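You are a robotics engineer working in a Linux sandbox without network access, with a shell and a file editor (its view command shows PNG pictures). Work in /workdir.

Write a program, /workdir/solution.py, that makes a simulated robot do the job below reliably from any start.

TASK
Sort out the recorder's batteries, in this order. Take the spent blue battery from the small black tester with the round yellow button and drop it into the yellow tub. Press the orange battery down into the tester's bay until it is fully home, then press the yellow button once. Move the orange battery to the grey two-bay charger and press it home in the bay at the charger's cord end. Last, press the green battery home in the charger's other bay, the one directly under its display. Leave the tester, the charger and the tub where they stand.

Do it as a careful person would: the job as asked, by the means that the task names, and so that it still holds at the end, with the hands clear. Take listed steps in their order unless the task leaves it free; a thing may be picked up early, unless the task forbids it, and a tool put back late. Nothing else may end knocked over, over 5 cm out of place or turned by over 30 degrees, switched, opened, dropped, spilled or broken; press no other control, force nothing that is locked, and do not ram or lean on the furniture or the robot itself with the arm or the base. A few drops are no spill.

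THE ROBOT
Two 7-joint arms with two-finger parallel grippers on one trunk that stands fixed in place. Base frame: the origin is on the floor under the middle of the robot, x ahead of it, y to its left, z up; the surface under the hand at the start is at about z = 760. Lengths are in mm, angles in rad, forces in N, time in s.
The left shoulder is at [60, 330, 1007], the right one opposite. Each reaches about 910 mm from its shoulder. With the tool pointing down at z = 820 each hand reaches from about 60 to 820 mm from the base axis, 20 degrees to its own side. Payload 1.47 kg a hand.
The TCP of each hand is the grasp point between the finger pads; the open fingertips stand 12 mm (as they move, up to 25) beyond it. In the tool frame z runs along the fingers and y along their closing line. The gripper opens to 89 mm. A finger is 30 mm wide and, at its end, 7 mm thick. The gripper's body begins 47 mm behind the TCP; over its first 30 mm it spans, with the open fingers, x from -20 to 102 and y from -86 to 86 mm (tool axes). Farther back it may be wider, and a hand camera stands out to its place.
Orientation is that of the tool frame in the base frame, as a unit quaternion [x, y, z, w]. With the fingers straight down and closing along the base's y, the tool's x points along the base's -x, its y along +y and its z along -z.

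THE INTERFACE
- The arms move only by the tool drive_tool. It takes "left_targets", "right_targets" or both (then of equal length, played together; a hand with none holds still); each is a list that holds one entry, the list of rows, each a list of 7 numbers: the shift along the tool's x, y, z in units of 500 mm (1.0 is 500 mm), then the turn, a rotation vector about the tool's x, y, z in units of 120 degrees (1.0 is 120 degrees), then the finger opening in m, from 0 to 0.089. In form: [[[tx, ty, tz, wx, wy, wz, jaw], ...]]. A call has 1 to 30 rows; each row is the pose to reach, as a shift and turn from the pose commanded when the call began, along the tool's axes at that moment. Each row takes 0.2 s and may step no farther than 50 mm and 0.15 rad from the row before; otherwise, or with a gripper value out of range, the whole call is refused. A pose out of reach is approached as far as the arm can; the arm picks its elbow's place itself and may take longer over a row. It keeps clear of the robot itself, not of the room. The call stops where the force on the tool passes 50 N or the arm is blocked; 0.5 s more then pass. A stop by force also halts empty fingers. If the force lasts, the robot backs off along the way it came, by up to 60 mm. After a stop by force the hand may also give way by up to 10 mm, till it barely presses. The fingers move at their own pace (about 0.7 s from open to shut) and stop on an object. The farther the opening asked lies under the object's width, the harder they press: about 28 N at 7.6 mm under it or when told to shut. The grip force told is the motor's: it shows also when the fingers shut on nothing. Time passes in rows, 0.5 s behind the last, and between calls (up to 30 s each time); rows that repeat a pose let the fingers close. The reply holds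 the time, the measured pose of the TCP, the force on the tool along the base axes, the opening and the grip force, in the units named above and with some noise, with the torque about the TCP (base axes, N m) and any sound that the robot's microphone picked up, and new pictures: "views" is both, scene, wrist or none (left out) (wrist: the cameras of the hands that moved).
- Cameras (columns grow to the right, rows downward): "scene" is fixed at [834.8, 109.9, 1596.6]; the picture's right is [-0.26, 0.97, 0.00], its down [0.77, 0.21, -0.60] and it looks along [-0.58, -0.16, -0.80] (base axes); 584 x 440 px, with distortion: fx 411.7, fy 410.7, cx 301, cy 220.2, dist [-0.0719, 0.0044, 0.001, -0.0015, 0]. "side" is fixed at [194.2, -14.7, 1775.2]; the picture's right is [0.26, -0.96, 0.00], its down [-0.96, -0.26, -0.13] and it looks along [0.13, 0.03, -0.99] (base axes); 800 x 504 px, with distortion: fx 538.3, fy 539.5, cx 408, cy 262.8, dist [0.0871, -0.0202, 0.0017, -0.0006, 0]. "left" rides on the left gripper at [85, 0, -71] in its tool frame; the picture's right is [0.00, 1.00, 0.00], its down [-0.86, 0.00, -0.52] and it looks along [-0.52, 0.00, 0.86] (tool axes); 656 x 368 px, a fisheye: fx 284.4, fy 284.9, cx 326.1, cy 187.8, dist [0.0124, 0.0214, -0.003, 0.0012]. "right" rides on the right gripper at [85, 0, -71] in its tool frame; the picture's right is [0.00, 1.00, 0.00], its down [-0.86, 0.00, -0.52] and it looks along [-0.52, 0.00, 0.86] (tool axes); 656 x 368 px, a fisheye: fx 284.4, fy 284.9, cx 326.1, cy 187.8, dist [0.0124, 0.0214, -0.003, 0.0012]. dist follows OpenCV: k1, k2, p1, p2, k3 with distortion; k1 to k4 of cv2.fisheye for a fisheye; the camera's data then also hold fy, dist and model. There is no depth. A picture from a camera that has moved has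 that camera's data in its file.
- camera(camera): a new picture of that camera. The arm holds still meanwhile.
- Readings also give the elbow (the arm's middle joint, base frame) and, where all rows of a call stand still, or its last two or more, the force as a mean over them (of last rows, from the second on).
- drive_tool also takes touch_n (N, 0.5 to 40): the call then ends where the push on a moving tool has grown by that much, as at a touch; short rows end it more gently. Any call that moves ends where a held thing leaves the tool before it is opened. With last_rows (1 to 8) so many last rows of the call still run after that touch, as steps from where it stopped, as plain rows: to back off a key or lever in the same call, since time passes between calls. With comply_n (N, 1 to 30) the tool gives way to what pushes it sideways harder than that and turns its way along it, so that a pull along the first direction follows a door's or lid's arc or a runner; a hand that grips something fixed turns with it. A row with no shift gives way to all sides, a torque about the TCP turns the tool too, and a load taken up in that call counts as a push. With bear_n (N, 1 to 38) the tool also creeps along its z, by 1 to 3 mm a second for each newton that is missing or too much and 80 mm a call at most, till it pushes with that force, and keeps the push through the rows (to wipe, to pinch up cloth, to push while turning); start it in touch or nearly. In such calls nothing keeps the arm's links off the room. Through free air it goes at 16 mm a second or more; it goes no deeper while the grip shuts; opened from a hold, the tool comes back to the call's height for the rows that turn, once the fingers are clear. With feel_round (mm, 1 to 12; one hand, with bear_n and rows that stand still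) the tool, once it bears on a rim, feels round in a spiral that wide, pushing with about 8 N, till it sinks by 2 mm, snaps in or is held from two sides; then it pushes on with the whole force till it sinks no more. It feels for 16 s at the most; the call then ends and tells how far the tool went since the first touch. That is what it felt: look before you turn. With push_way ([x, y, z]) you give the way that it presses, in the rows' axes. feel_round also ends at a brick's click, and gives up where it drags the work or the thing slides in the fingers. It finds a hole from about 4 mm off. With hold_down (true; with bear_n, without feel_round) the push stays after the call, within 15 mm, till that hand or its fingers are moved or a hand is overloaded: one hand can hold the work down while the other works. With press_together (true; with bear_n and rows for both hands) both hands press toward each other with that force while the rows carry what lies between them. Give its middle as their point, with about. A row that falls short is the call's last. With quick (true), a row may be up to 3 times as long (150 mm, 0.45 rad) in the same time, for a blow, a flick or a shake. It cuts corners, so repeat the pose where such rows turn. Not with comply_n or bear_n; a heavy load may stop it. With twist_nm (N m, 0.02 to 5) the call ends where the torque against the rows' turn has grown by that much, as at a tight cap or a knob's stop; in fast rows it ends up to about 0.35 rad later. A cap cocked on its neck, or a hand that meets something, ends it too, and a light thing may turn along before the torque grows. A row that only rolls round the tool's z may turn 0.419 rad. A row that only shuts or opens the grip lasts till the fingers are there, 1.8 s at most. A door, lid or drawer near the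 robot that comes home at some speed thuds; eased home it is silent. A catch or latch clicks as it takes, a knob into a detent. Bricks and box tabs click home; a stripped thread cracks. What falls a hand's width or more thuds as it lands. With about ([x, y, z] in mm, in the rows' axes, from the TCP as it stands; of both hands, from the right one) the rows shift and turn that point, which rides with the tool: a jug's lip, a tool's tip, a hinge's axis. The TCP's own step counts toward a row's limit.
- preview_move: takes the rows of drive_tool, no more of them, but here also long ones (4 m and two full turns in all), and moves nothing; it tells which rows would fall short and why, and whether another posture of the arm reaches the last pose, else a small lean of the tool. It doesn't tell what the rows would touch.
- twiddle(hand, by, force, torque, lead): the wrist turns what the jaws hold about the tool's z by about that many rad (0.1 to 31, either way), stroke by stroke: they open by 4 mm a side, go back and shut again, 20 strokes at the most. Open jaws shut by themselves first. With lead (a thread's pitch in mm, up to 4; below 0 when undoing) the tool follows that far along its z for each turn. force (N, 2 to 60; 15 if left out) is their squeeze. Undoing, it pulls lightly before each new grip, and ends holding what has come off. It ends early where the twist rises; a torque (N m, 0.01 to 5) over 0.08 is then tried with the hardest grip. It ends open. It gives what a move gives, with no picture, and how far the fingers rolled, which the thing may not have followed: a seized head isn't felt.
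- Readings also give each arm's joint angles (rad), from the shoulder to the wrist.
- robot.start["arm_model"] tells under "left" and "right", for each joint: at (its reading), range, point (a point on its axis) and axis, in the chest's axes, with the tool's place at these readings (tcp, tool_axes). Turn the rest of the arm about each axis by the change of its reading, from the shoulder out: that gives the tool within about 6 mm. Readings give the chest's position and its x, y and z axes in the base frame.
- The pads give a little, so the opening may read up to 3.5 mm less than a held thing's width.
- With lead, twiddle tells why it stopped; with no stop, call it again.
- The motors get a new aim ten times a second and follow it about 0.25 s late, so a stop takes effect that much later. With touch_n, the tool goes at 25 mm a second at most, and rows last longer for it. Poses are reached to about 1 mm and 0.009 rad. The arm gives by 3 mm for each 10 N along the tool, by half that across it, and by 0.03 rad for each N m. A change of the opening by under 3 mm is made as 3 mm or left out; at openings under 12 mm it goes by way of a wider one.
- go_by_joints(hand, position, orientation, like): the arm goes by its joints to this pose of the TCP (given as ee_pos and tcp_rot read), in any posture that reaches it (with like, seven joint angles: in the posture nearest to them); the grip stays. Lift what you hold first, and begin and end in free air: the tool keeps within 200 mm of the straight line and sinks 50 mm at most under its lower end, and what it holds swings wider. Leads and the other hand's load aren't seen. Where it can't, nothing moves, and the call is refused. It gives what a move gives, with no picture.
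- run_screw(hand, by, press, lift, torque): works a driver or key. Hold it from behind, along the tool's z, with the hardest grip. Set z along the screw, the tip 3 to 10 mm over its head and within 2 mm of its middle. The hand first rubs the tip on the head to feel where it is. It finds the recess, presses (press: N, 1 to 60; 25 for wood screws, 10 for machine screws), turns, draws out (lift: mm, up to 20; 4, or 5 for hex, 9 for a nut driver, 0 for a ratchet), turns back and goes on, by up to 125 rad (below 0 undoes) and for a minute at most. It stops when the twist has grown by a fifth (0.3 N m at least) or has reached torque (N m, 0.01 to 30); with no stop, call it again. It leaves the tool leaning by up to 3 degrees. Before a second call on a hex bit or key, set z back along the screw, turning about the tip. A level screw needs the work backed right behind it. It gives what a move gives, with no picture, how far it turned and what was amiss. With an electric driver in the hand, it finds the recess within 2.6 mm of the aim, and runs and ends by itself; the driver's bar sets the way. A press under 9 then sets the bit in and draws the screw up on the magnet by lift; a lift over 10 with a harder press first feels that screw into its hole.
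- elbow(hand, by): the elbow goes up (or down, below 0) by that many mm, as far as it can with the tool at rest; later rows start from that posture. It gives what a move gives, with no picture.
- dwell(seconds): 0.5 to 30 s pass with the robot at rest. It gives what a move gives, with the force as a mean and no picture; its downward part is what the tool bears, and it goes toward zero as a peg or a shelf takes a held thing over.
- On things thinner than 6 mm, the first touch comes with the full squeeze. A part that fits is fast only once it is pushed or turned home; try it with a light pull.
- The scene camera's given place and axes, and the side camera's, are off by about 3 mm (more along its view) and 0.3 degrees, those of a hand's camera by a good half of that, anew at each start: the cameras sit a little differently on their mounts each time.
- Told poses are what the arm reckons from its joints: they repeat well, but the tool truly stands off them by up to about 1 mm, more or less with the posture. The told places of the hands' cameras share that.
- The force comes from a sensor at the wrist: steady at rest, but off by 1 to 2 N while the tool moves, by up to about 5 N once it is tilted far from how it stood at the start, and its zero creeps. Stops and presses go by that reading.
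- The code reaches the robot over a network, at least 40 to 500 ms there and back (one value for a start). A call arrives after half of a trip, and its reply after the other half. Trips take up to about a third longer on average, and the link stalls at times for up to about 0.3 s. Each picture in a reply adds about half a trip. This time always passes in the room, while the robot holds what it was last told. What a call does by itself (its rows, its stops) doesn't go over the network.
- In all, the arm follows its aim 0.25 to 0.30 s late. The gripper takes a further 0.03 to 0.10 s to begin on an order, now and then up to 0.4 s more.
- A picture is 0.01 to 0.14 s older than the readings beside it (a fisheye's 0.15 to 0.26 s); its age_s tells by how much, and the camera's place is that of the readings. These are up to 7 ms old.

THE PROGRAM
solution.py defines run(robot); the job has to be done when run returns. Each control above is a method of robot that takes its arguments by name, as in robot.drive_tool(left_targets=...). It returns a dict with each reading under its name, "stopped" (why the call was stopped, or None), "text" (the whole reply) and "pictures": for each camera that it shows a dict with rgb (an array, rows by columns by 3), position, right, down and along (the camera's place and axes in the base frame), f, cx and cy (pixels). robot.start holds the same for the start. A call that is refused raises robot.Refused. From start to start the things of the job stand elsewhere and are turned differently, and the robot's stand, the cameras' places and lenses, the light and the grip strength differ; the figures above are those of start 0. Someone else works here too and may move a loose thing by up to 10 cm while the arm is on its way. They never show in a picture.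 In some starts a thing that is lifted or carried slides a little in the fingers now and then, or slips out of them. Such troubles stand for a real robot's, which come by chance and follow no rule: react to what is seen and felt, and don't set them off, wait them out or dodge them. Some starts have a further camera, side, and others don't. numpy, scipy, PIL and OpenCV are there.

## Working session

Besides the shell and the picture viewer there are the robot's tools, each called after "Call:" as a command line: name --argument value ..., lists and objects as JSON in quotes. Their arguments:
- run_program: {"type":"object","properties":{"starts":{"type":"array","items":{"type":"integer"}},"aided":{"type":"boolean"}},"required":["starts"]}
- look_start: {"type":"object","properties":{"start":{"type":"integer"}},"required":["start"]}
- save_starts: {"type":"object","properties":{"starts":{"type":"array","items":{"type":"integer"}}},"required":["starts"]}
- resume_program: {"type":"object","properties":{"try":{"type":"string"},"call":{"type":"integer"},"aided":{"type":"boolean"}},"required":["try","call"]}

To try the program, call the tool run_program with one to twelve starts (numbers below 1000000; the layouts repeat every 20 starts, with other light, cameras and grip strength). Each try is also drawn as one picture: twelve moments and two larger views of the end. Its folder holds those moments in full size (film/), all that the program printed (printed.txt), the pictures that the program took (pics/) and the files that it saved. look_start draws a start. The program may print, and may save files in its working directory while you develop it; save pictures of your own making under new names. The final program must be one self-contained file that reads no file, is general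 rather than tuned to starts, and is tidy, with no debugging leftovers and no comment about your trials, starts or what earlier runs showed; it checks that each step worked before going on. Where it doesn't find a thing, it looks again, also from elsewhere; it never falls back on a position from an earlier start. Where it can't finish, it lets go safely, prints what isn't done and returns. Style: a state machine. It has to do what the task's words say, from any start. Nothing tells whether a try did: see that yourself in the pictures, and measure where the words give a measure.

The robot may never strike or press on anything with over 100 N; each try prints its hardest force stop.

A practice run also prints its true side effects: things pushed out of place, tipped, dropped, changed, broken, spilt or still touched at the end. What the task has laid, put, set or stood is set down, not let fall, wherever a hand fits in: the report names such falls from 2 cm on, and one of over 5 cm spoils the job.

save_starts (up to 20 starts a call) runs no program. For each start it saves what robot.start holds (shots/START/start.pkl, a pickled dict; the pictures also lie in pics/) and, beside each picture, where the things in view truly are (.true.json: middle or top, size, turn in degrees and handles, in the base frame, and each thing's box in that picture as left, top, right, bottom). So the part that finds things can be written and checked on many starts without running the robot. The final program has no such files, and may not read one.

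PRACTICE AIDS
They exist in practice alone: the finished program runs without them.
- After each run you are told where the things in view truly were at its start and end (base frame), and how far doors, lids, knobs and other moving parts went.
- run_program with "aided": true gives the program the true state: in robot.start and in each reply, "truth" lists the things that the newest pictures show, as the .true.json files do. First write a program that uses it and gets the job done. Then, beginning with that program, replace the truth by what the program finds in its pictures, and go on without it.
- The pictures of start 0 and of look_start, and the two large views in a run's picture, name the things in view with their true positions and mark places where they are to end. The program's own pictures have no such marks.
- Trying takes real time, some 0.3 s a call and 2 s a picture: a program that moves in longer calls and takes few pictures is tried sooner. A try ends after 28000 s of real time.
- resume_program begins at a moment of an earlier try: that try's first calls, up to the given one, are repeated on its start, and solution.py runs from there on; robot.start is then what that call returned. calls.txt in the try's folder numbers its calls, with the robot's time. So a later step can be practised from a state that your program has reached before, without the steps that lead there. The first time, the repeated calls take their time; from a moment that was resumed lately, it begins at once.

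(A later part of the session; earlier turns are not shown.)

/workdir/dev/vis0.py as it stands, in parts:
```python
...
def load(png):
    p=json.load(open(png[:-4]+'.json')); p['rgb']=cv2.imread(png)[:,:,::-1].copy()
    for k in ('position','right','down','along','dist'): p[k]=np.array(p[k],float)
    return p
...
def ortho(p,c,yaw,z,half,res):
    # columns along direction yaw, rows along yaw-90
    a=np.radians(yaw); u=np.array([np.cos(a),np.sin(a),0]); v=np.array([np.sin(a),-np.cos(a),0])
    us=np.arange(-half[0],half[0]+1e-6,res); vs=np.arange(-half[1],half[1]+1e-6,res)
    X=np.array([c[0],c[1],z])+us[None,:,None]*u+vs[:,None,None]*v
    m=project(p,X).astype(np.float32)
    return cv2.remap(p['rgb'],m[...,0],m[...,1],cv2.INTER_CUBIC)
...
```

```bash
cd /workdir && ls -la . dev runs v | head -120 && cat dev/lib1.py dev/kin.py dev/vis0.py
```

```text
.:
total 44
drwxr-xr-x  8 agent agent 4096 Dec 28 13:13 .
drwxr-xr-x 22 root  root  4096 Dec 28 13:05 ..
drwxr-xr-x  2 agent agent 4096 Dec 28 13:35 dev
drwxr-xr-x  2 agent agent 4096 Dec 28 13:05 pics
drwxr-xr-x 21 agent agent 4096 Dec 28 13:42 runs
drwxr-xr-x 22 agent agent 4096 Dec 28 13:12 shots
-rw-r--r--  1 agent agent 8042 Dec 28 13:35 solution.py
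drwxr-xr-x  3 agent agent 4096 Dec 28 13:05 start0
-rw-r--r--  1 agent agent  797 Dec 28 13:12 summ.py
drwxr-xr-x  2 agent agent 4096 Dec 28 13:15 v

dev:
total 60
drwxr-xr-x 2 agent agent 4096 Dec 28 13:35 .
drwxr-xr-x 8 agent agent 4096 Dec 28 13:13 ..
-rw-r--r-- 1 agent agent  950 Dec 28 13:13 e1.py
-rw-r--r-- 1 agent agent 1159 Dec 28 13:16 e2.py
-rw-r--r-- 1 agent agent 1212 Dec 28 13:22 e3.py
-rw-r--r-- 1 agent agent  313 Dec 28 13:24 e4.py
-rw-r--r-- 1 agent agent 1093 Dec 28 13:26 e5.py
-rw-r--r-- 1 agent agent 1559 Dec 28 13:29 e6.py
-rw-r--r-- 1 agent agent 2605 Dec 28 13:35 e7.py
-rw-r--r-- 1 agent agent 1336 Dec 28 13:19 kin.py
-rw-r--r-- 1 agent agent 2466 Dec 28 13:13 lib0.py
-rw-r--r-- 1 agent agent 4097 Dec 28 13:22 lib1.py
-rw-r--r-- 1 agent agent  725 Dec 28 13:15 mont.py
-rw-r--r-- 1 agent agent 1509 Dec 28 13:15 vis0.py

runs:
total 84
drwxr-xr-x 21 agent agent 4096 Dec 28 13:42 .
drwxr-xr-x  8 agent agent 4096 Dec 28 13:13 ..
drwxr-xr-x  4 agent agent 4096 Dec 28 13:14 002_start0
drwxr-xr-x  4 agent agent 4096 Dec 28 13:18 003_start0
drwxr-xr-x  4 agent agent 4096 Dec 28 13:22 004_start0
drwxr-xr-x  4 agent agent 4096 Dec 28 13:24 005_start0
drwxr-xr-x  4 agent agent 4096 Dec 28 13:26 006_start0
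drwxr-xr-x  4 agent agent 4096 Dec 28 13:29 007_start0
drwxr-xr-x  4 agent agent 4096 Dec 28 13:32 008_start0
drwxr-xr-x  4 agent agent 4096 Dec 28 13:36 009_start1
drwxr-xr-x  4 agent agent 4096 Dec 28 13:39 009_start2
drwxr-xr-x  4 agent agent 4096 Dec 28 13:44 010_start12
drwxr-xr-x  4 agent agent 4096 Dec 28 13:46 010_start13
drwxr-xr-x  4 agent agent 4096 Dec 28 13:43 010_start15
drwxr-xr-x  4 agent agent 4096 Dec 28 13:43 010_start16
drwxr-xr-x  4 agent agent 4096 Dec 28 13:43 010_start3
drwxr-xr-x  4 agent agent 4096 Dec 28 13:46 010_start4
drwxr-xr-x  4 agent agent 4096 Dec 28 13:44 010_start5
drwxr-xr-x  4 agent agent 4096 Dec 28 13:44 010_start6
drwxr-xr-x  4 agent agent 4096 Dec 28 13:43 010_start7
drwxr-xr-x  4 agent agent 4096 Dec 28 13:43 010_start8

v:
total 9836
drwxr-xr-x 2 agent agent    4096 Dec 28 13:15 .
drwxr-xr-x 8 agent agent    4096 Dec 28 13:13 ..
-rw-r--r-- 1 agent agent 2346647 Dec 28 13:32 a.png
-rw-r--r-- 1 agent agent 2296108 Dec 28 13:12 scene0.png
-rw-r--r-- 1 agent agent 2291886 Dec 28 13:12 scene12.png
-rw-r--r-- 1 agent agent  746571 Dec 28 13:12 scene18.png
-rw-r--r-- 1 agent agent 2375286 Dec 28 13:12 scene6.png
import numpy as np, cv2, pickle
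from scipy.spatial.transform import Rotation as Rot

def down(yaw_deg, lean_deg=0.0):
    base = np.diag([-1.0, 1.0, -1.0])
    return Rot.from_euler('z', yaw_deg, degrees=True).as_matrix() @ base @ Rot.from_euler('y', lean_deg, degrees=True).as_matrix()
def ext(w):
    return 12 + np.sqrt(55.0**2 - (35.465 - (88.8 - w)/2)**2) - 42.04

class Arm:
    def __init__(s, robot, side):
        s.r = robot; s.side = side; s.take(robot.start); s.jaw = s.width; s.sync()
    def take(s, rep):
        s.rep = rep
        s.pos = np.array(rep[s.side+'_ee_pos'], float)
        s.rot = Rot.from_quat(rep[s.side+'_tcp_rot']).as_matrix()
        s.force = np.array(rep[s.side+'_force'], float)
        s.width = rep[s.side+'_width']; s.grip = rep[s.side+'_grasp_force']
    def sync(s):
        s.cp = s.pos.copy(); s.cr = s.rot.copy()
    def row(s, p, R, jaw):
        d = s.cr.T @ (p - s.cp) / 500
        w = Rot.from_matrix(s.cr.T @ R).as_rotvec() / np.radians(120)
        return [*map(float, d), *map(float, w), float(np.clip(jaw/1000, 0, 0.089))]
    def log(s, tag, p=None):
        rep = s.rep
        e = Rot.from_matrix(s.rot @ s.cr.T).as_rotvec()
        print(f"[{rep['clock']:.1f}] {tag} {s.side} cmd {np.round(s.cp if p is None else p,1)} at {s.pos} er {np.round(e,3)} F {s.force} T {rep[s.side+'_wrist_torque']} w {s.width} g {s.grip} stop {(rep['stopped'] or '')[:70]}", [l for l in rep['text'].split('\n') if not l.startswith(('left','right_','right joints','chest','clock','stop'))])
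    def go(s, p=None, R=None, jaw=None, step=40, turn=0.14, hold=0, tag='', **kw):
        p = s.cp.copy() if p is None else np.array(p, float); R = s.cr.copy() if R is None else R
        if jaw is not None: s.jaw = jaw
        rv = Rot.from_matrix(s.cr.T @ R).as_rotvec()
        n = int(max(1, np.ceil(np.linalg.norm(p - s.cp)/step), np.ceil(np.linalg.norm(rv)/turn)))
        poses = [(s.cp + (p - s.cp)*k/n, s.cr @ Rot.from_rotvec(rv*k/n).as_matrix()) for k in range(1, n+1)] + [(p, R)]*hold
        while poses:
            ch, poses = poses[:24], poses[24:]
            if len(poses) <= 4: ch, poses = ch + poses, []
            rep = s.r.drive_tool(**{s.side+'_targets': [[s.row(a, b, s.jaw) for a, b in ch]]}, **kw)
            s.take(rep)
            if rep['stopped'] or 'out of reach' in rep['text'] or 'bear_n' in kw:
                s.sync(); break
            s.cp, s.cr = ch[-1][0].copy(), ch[-1][1].copy()
        s.log(tag, p)
        return rep
    def rel(s, d, **kw):
        return s.go(s.cp + np.array(d, float), **kw)
    def joints(s, p, R, like=None):
        kw = {} if like is None else dict(like=list(like))
        rep = s.r.go_by_joints(hand=s.side, position=[float(x) for x in p], orientation=[float(x) for x in Rot.from_matrix(R).as_quat()], **kw)
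        s.take(rep); s.cp = np.array(p, float); s.cr = R.copy(); s.log('joints'); print(rep[s.side+'_joint angles'])
    def dwell(s, t, tag='dwell'):
        s.take(s.r.dwell(seconds=t)); s.log(tag)
    def pic(s, cam=None):
        cam = cam or s.side
        rep = s.r.camera(camera=cam)
        s.seen = rep.get('truth')
        return rep['pictures'][cam]
    def show(s, *names):
        for t in s.seen or []:
            if any(n in t['name'] for n in names): print('     ', {k: v for k, v in t.items() if k not in ('box','size','handles','moves','axis')})
def truth(rep, name):
    return [t for t in rep['truth'] if t['name'] == name]
def yaw_of(R):
    return np.degrees(np.arctan2(R[1,1], R[0,1])) - 90
def travel(A, K, p, yaw, lean=0, **kw):
    q0 = np.array(A.rep[A.side+'_joint angles'])
    y0 = yaw_of(A.cr)
    q = K.ik(np.array(p, float), down(yaw, lean), q0, q0[2])
    sgn = -1 if A.side == 'right' else 1
    q7 = (q[6] + np.pi) % (2*np.pi) - np.pi
    d = (yaw - y0 + 180) % 360 - 180
    d = min((d-360, d, d+360), key=lambda d: abs(q0[6] + sgn*np.radians(d) - q7))
    n = int(abs(d)//120) + 1; p0 = A.cp.copy()
    for k in range(1, n+1):
        A.go(p0 + (np.array(p)-p0)*k/n, down(y0 + d*k/n, lean*k/n), **kw)
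    print('   q', A.rep[A.side+'_joint angles'])
class Kin:
    def __init__(s, start, side):
        m = start['arm_model'][side]
        s.at = np.array(m['at']); s.lo, s.hi = np.array(m['range']).T
        C = np.array(start['chest axes']).T; o = np.array(start['chest position'])
        s.pt = np.array(m['point']) @ C.T + o
        s.ax = np.array(m['axis']) @ C.T; s.ax /= np.linalg.norm(s.ax, axis=1)[:, None]
        s.tcp = C @ np.array(m['tcp']) + o
        s.R0 = Rot.from_matrix(C @ np.array(m['tool_axes']).T).as_matrix()
    def fk(s, q):
        R = np.eye(3); t = np.zeros(3); ax = []; pt = []
        for a, p, E in zip(s.ax, s.pt, Rot.from_rotvec(s.ax*(q - s.at)[:, None]).as_matrix()):
            ax.append(R @ a); pt.append(R @ p + t)
            t = t + R @ (p - E @ p); R = R @ E
        P = R @ s.tcp + t; ax = np.array(ax); pt = np.array(pt)
        return P, R @ s.R0, np.vstack([np.cross(ax, P - pt).T/300, ax.T]), pt
    def ik(s, p, R, q, q3=0.0):
        q = np.array(q, float)
        for _ in range(60):
            P, Q, J, _p = s.fk(q)
            e = np.r_[(p - P)/300, Rot.from_matrix(R @ Q.T).as_rotvec(), q3 - q[2]]
            if np.abs(e).max() < 1e-3: return q
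            J = np.vstack([J, np.eye(7)[2]])
            d = np.linalg.solve(J.T @ J + 1e-4*np.eye(7), J.T @ e)
            q = q + d*min(1, 0.4/np.abs(d).max())
        return None
import numpy as np, cv2, json
def load(png):
    p=json.load(open(png[:-4]+'.json')); p['rgb']=cv2.imread(png)[:,:,::-1].copy()
    for k in ('position','right','down','along','dist'): p[k]=np.array(p[k],float)
    return p
def project(p,X):
    X=np.asarray(X,float); d=X-p['position']
    x,y,z=d@p['right'],d@p['down'],d@p['along']
    k=p['dist']
    if p['model']=='fisheye':
        r=np.hypot(x,y); t=np.arctan2(r,z); t2=t*t
        s=t*(1+t2*(k[0]+t2*(k[1]+t2*(k[2]+t2*k[3]))))/np.maximum(r,1e-9)
        u,v=x*s,y*s
    else:
        x,y=x/z,y/z; r2=x*x+y*y; g=1+r2*(k[0]+r2*(k[1]+r2*k[4]))
        u=x*g+2*k[2]*x*y+k[3]*(r2+2*x*x); v=y*g+k[2]*(r2+2*y*y)+2*k[3]*x*y
    return np.stack([p['f']*u+p['cx'],p['fy']*v+p['cy']],-1)
def ortho(p,c,yaw,z,half,res):
    # columns along direction yaw, rows along yaw-90
    a=np.radians(yaw); u=np.array([np.cos(a),np.sin(a),0]); v=np.array([np.sin(a),-np.cos(a),0])
    us=np.arange(-half[0],half[0]+1e-6,res); vs=np.arange(-half[1],half[1]+1e-6,res)
    X=np.array([c[0],c[1],z])+us[None,:,None]*u+vs[:,None,None]*v
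    m=project(p,X).astype(np.float32)
    return cv2.remap(p['rgb'],m[...,0],m[...,1],cv2.INTER_CUBIC)
def grid(im,half,res,step=10):
    im=im.copy()
    for a in range(-int(half[0]//step)*step,int(half[0])+1,step):
        for b in range(-int(half[1]//step)*step,int(half[1]//step)*step+1,step):
            cv2.circle(im,(int(round((a+half[0])/res)),int(round((b+half[1])/res))),1,(0,255,255) if (a or b) else (255,0,0),-1)
    return im
```

```bash
cd /workdir && cat dev/e7.py; cat dev/mont.py; ls runs/010_start3; grep -l "out of reach" runs/010*/printed.txt; cat runs/010_start3/printed.txt | head -40
```

```text
def run(robot):
    R = Arm(robot, 'right'); L = Arm(robot, 'left'); K = Kin(robot.start, 'right'); KL = Kin(robot.start, 'left')
    known = {}
    def note(tr):
        for t in tr or []:
            n = t['name']
            if n == 'rechargeable battery':
                n = 'orange' if t['centre'][1] < known['front charger bay']['top'][1] else 'green'
            known[n] = t
    note([t for t in robot.start['truth'] if 'rech' not in t['name']]); note(robot.start['truth'])
    data = []
    def snap(A, tag):
        p = A.pic(); note(A.seen)
        data.append(dict(tag=tag, side=A.side, pic=p, known=dict(known), seen=A.seen, pos=A.pos, rot=A.rot))
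    def cam_over(A, K, xy, h, yaw, lean, **kw):
        Rm = down(yaw, lean)
        travel(A, K, np.array([xy[0], xy[1], 760+h]) - Rm @ [85, 0, -71], yaw, lean, **kw); A.sync()
    cam_over(L, KL, (600, 150), 300, 180, 25); snap(L, 'survey')
    L.go([330, 350, 1050], down(180))
    cam_over(R, K, (430, -130), 300, 180, 25); snap(R, 'survey')
    R.go(R.cp, down(180))
    t = known['tester bay']['top']
    travel(R, K, [t[0], t[1], 880], 180, jaw=60); snap(R, 'testerH')
    t = known['tester bay']['top']
    travel(R, K, [t[0]+10, t[1], 835], 180); snap(R, 'testerA')
    travel(R, K, [t[0]-25, t[1], 880], 180); snap(R, 'testerC')
    travel(R, K, [t[0]+20, t[1], 850], 270); snap(R, 'testerB')
    travel(R, K, [t[0]+20, t[1], 850], 90); snap(R, 'testerD')
    R.go([t[0], t[1], 920])
    u = known['used battery tub']['centre']
    travel(R, K, [u[0]+60, u[1], 920], 180); snap(R, 'tubfar')
    u = known['used battery tub']['centre']
    travel(R, K, [u[0], u[1], 890], 180); snap(R, 'tub')
    for A, KK, n in ((R, K, 'orange'), (L, KL, 'green')):
        o = known[n]; c = o['centre']
        yaw = o['yaw'] + 90
        if abs((yaw - (15 if A is R else -15) + 180) % 360 - 180) < 40: yaw += 180
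        A.go([A.cp[0], A.cp[1], max(920, A.cp[2])])
        travel(A, KK, [c[0], c[1], 900], yaw, jaw=60); snap(A, n+'H')
        c = known[n]['centre']
        A.go([c[0], c[1], 900]); A.go([c[0], c[1], 850], touch_n=3); snap(A, n+'L')
        A.go([c[0], c[1], 930])
        if A is R: travel(R, K, [330, -350, 1050], 180)
    t = known['front charger bay']['top']
    travel(L, KL, [t[0], t[1], 900], 184); snap(L, 'chargerH')
    travel(L, KL, [t[0], t[1], 840], 184); snap(L, 'chargerA')
    travel(L, KL, [t[0]-35, t[1], 890], 184); snap(L, 'chargerC')
    travel(L, KL, [t[0]+5, t[1], 860], 274); snap(L, 'chargerB')
    travel(L, KL, [t[0]+5, t[1], 860], 94); snap(L, 'chargerD')
    pickle.dump(data, open('data.pkl', 'wb'))
import sys,cv2,numpy as np
# usage: mont.py out cols scale [crop x0,y0,x1,y1 or -] files...
out,cols,sc,crop=sys.argv[1],int(sys.argv[2]),float(sys.argv[3]),sys.argv[4]
ims=[]
for f in sys.argv[5:]:
    im=cv2.imread(f)
    if crop!='-':
        x0,y0,x1,y1=map(int,crop.split(',')); im=im[y0:y1,x0:x1]
    im=cv2.resize(im,None,fx=sc,fy=sc,interpolation=cv2.INTER_CUBIC)
    cv2.putText(im,f.split('/')[-1][:-4],(3,14),0,0.5,(0,255,255),1)
    ims.append(im)
h=max(i.shape[0] for i in ims); w=max(i.shape[1] for i in ims)
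ims=[cv2.copyMakeBorder(i,0,h-i.shape[0],0,w-i.shape[1],0) for i in ims]
while len(ims)%cols: ims.append(ims[0]*0)
cv2.imwrite(out,np.vstack([np.hstack(ims[k:k+cols]) for k in range(0,len(ims),cols)]))
calls.txt
data.pkl
film
film.png
pics
printed.txt
solution.py
```

```bash
cd /workdir && cat > dev/ds.py <<'E'
import pickle, glob, numpy as np, cv2
def runs():
    out={}
    for f in sorted(glob.glob('/workdir/runs/0[01][09]_start*/data.pkl')):
        s=int(f.split('start')[1].split('/')[0])
        d=pickle.load(open(f,'rb'))
        for e in d:
            for k in ('position','right','down','along','dist'): e['pic'][k]=np.array(e['pic'][k],float)
        out[s]=d
    return dict(sorted(out.items()))
def mont(ims,cols,out,sc=1.0,labels=None):
    L=[]
    for i,im in enumerate(ims):
        im=np.ascontiguousarray(im[:,:,::-1]) if im.ndim==3 else cv2.cvtColor(im,cv2.COLOR_GRAY2BGR)
        if sc!=1: im=cv2.resize(im,None,fx=sc,fy=sc,interpolation=cv2.INTER_CUBIC)
        if labels: cv2.putText(im,str(labels[i]),(3,14),0,0.5,(0,255,255),1)
        L.append(im)
    h=max(i.shape[0] for i in L); w=max(i.shape[1] for i in L)
    L=[cv2.copyMakeBorder(i,0,h-i.shape[0],0,w-i.shape[1],0) for i in L]
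    while len(L)%cols: L.append(L[0]*0)
    cv2.imwrite(out,np.vstack([np.hstack(L[k:k+cols]) for k in range(0,len(L),cols)]))
E
cd dev && python -c "
from ds import *
D=runs(); print(D.keys())
d=D[3]
mont([e['pic']['rgb'] for e in d],3,'../v/a.png',1.0,[e['tag'] for e in d])
print(d[0]['known'].keys())
for k,v in d[-1]['known'].items(): print(k,v)
"
```

```text
dict_keys([1, 2, 3, 4, 5, 6, 7, 8, 12, 13, 15, 16])
dict_keys(['alkaline battery', 'used battery tub', 'tester bay', 'test key', 'rear charger bay', 'front charger bay', 'card backup drive plug', 'battery charger plug', 'card backup drive cord', 'battery charger cord', 'copy key', 'card backup drive', 'battery charger', 'headphones', 'orange', 'green', 'memory card'])
alkaline battery {'name': 'alkaline battery', 'centre': [569.0, -140.0, 779.0], 'size': [50.0, 14.0, 14.0], 'yaw': 90.0, 'tilt': 0, 'foot_top_z': [771.0, 786.0]}
used battery tub {'name': 'used battery tub', 'centre': [354.0, -149.0, 803.0], 'size': [100.0, 98.0, 85.0], 'yaw': -165.0, 'tilt': 0, 'foot_top_z': [760.0, 845.0]}
tester bay {'name': 'tester bay', 'top': [569.0, -140.0, 771.0], 'size': [52.0, 16.0], 'yaw': 90.0}
test key {'name': 'test key', 'centre': [599.0, -119.0, 781.0], 'handles': [[599.0, -119.0, 782.0]], 'moves': 'slides', 'axis': [0.0, 0.0, -1.0], 'now': -0.0, 'shut_open': [0.0, 1.0]}
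rear charger bay {'name': 'rear charger bay', 'top': [487.0, -2.0, 777.0], 'size': [52.0, 16.0], 'yaw': 94.0}
front charger bay {'name': 'front charger bay', 'top': [509.0, 0.0, 777.0], 'size': [52.0, 16.0], 'yaw': 94.0}
card backup drive plug {'name': 'card backup drive plug', 'centre': [337.0, 158.0, 828.0], 'size': [36.0, 40.0, 43.0], 'yaw': 90.0, 'tilt': 90, 'foot_top_z': [808.0, 848.0]}
battery charger plug {'name': 'battery charger plug', 'centre': [337.0, 62.0, 828.0], 'size': [36.0, 40.0, 43.0], 'yaw': 90.0, 'tilt': 90, 'foot_top_z': [808.0, 848.0]}
card backup drive cord {'name': 'card backup drive cord', 'centre': [400.0, 182.0, 768.0], 'corners': [[345.0, 161.0, 784.0], [349.0, 158.0, 771.0], [475.0, 205.0, 769.0], [475.0, 205.0, 769.0]], 'top_z': 798.0}
battery charger cord {'name': 'battery charger cord', 'centre': [394.0, 31.0, 768.0], 'corners': [[344.0, 59.0, 785.0], [463.0, -3.0, 769.0], [463.0, -3.0, 769.0], [353.0, 64.0, 767.0]], 'top_z': 798.0}
copy key {'name': 'copy key', 'centre': [554.0, 198.0, 792.0], 'handles': [[554.0, 198.0, 793.0]], 'moves': 'slides', 'axis': [0.0, 0.0, -1.0], 'now': -0.0, 'shut_open': [0.0, 1.0]}
card backup drive {'name': 'card backup drive', 'centre': [530.0, 200.0, 776.0], 'size': [85.0, 110.0, 32.0], 'yaw': 85.0, 'tilt': 0, 'foot_top_z': [760.0, 792.0]}
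battery charger {'name': 'battery charger', 'centre': [515.0, 0.0, 773.0], 'size': [75.0, 105.0, 27.0], 'yaw': 94.0, 'tilt': 0, 'foot_top_z': [760.0, 787.0]}
headphones {'name': 'headphones', 'centre': [421.0, -300.0, 800.0], 'size': [152.0, 182.0, 79.0], 'yaw': 90.0, 'tilt': 0, 'foot_top_z': [760.0, 839.0]}
orange {'name': 'rechargeable battery', 'centre': [484.0, -91.0, 767.0], 'size': [50.0, 14.0, 14.0], 'yaw': -6.0, 'tilt': 0, 'foot_top_z': [760.0, 774.0]}
green {'name': 'rechargeable battery', 'centre': [718.0, 120.0, 767.0], 'size': [50.0, 14.0, 14.0], 'yaw': 8.0, 'tilt': 0, 'foot_top_z': [760.0, 774.0]}
memory card {'name': 'memory card', 'centre': [649.0, 117.0, 761.0], 'size': [24.0, 2.0, 32.0], 'yaw': 102.0, 'tilt': 90, 'foot_top_z': [760.0, 762.0]}
battery tester {'name': 'battery tester', 'centre': [590.0, -140.0, 770.0], 'size': [72.0, 75.0, 21.0], 'yaw': 90.0, 'tilt': 0, 'foot_top_z': [760.0, 781.0]}
rail mount {'name': 'rail mount', 'centre': [860.0, 30.0, 792.0], 'size': [90.0, 310.0, 64.0], 'yaw': 90.0, 'tilt': 0, 'foot_top_z': [760.0, 823.0]}
power switch {'name': 'power switch', 'centre': [823.0, -342.0, 785.0], 'handles': [[823.0, -342.0, 785.0]], 'moves': 'slides', 'axis': [-0.05, -0.01, 1.0], 'now': 0.0, 'shut_open': [0.0, 9.0]}
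desk stand clutch {'name': 'desk stand clutch', 'centre': [890.0, 260.0, 886.0], 'handles': [[890.0, 260.0, 885.0]], 'moves': 'turns', 'axis': [0.0, 0.0, 1.0], 'pivot': [890.0, 260.0, 885.0], 'now': 0.0, 'shut_open': [0.0, 120.0]}
desk stand column {'name': 'desk stand column', 'centre': [890.0, 260.0, 868.0], 'handles': [[890.0, 260.0, 912.0]], 'moves': 'slides', 'axis': [0.0, 0.0, 1.0], 'now': -0.0, 'shut_open': [0.0, 65.0]}
battery tray {'name': 'battery tray', 'centre': [680.0, 300.0, 767.0], 'size': [130.0, 75.0, 14.0], 'yaw': 90.0, 'tilt': 0, 'foot_top_z': [760.0, 774.0]}
red wing screw {'name': 'red wing screw', 'centre': [930.0, 88.0, 796.0], 'handles': [[930.0, 92.0, 796.0]], 'moves': 'turns', 'axis': [0.0, 1.0, 0.0], 'pivot': [930.0, 80.0, 796.0], 'now': 0.0, 'shut_open': [0.0, 120.0]}
```

View /workdir/v/a.png

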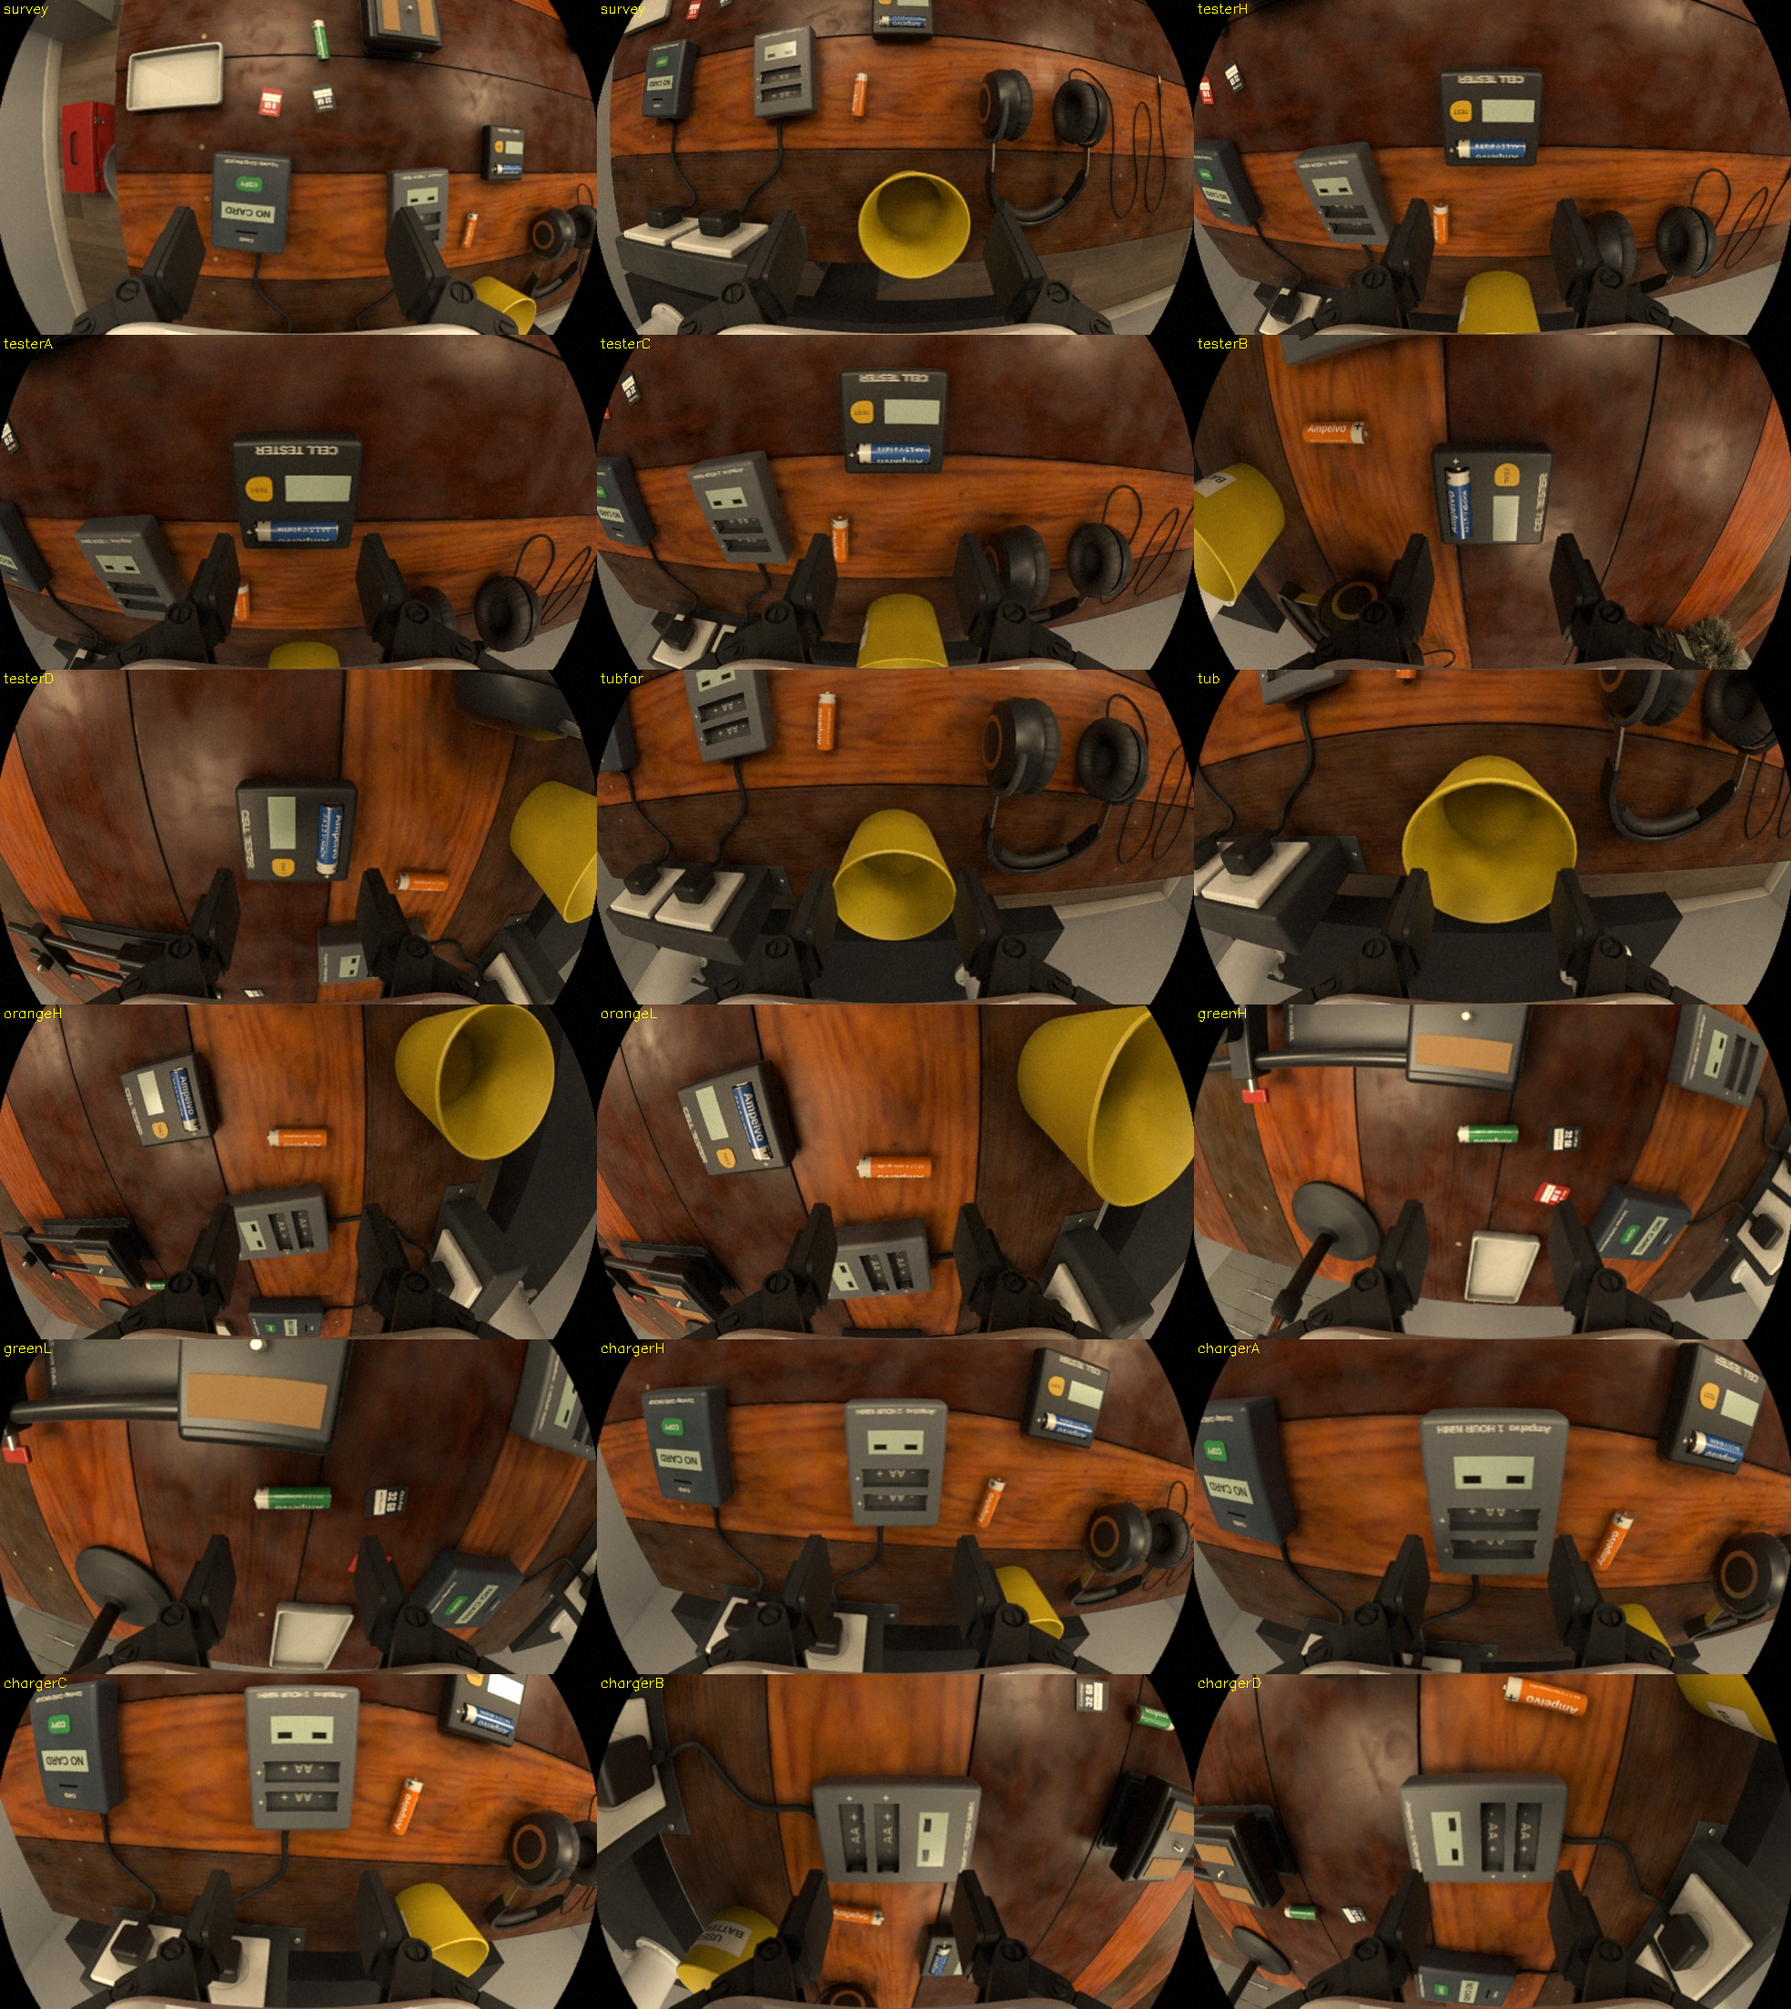

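```bash
cd /workdir/dev && python -c "
from ds import *
from vis0 import *
D=runs()
ims=[];lab=[]
for s,d in D.items():
    for e in d:
        if e['tag'] in ('testerH','testerA','testerC','testerB','testerD'):
            t=e['known']['tester bay']['top']
            im=ortho(e['pic'],(t[0]+21,t[1]),90,780.8,(45,45),0.4)
            ims.append(im);lab.append(f'{s} '+e['tag'][-1])
mont(ims,8,'../v/a.png',1.0,lab)
ims=[];lab=[]
for s,d in D.items():
    for e in d:
        if e['tag'].startswith('charger'):
            t=e['known']['front charger bay']['top']
            im=ortho(e['pic'],(t[0]+6,t[1]),94,787,(45,58),0.5)
            ims.append(im);lab.append(f'{s} '+e['tag'][-1])
mont(ims,10,'../v/b.png',1.0,lab)
"
```

```text
(no output)
```

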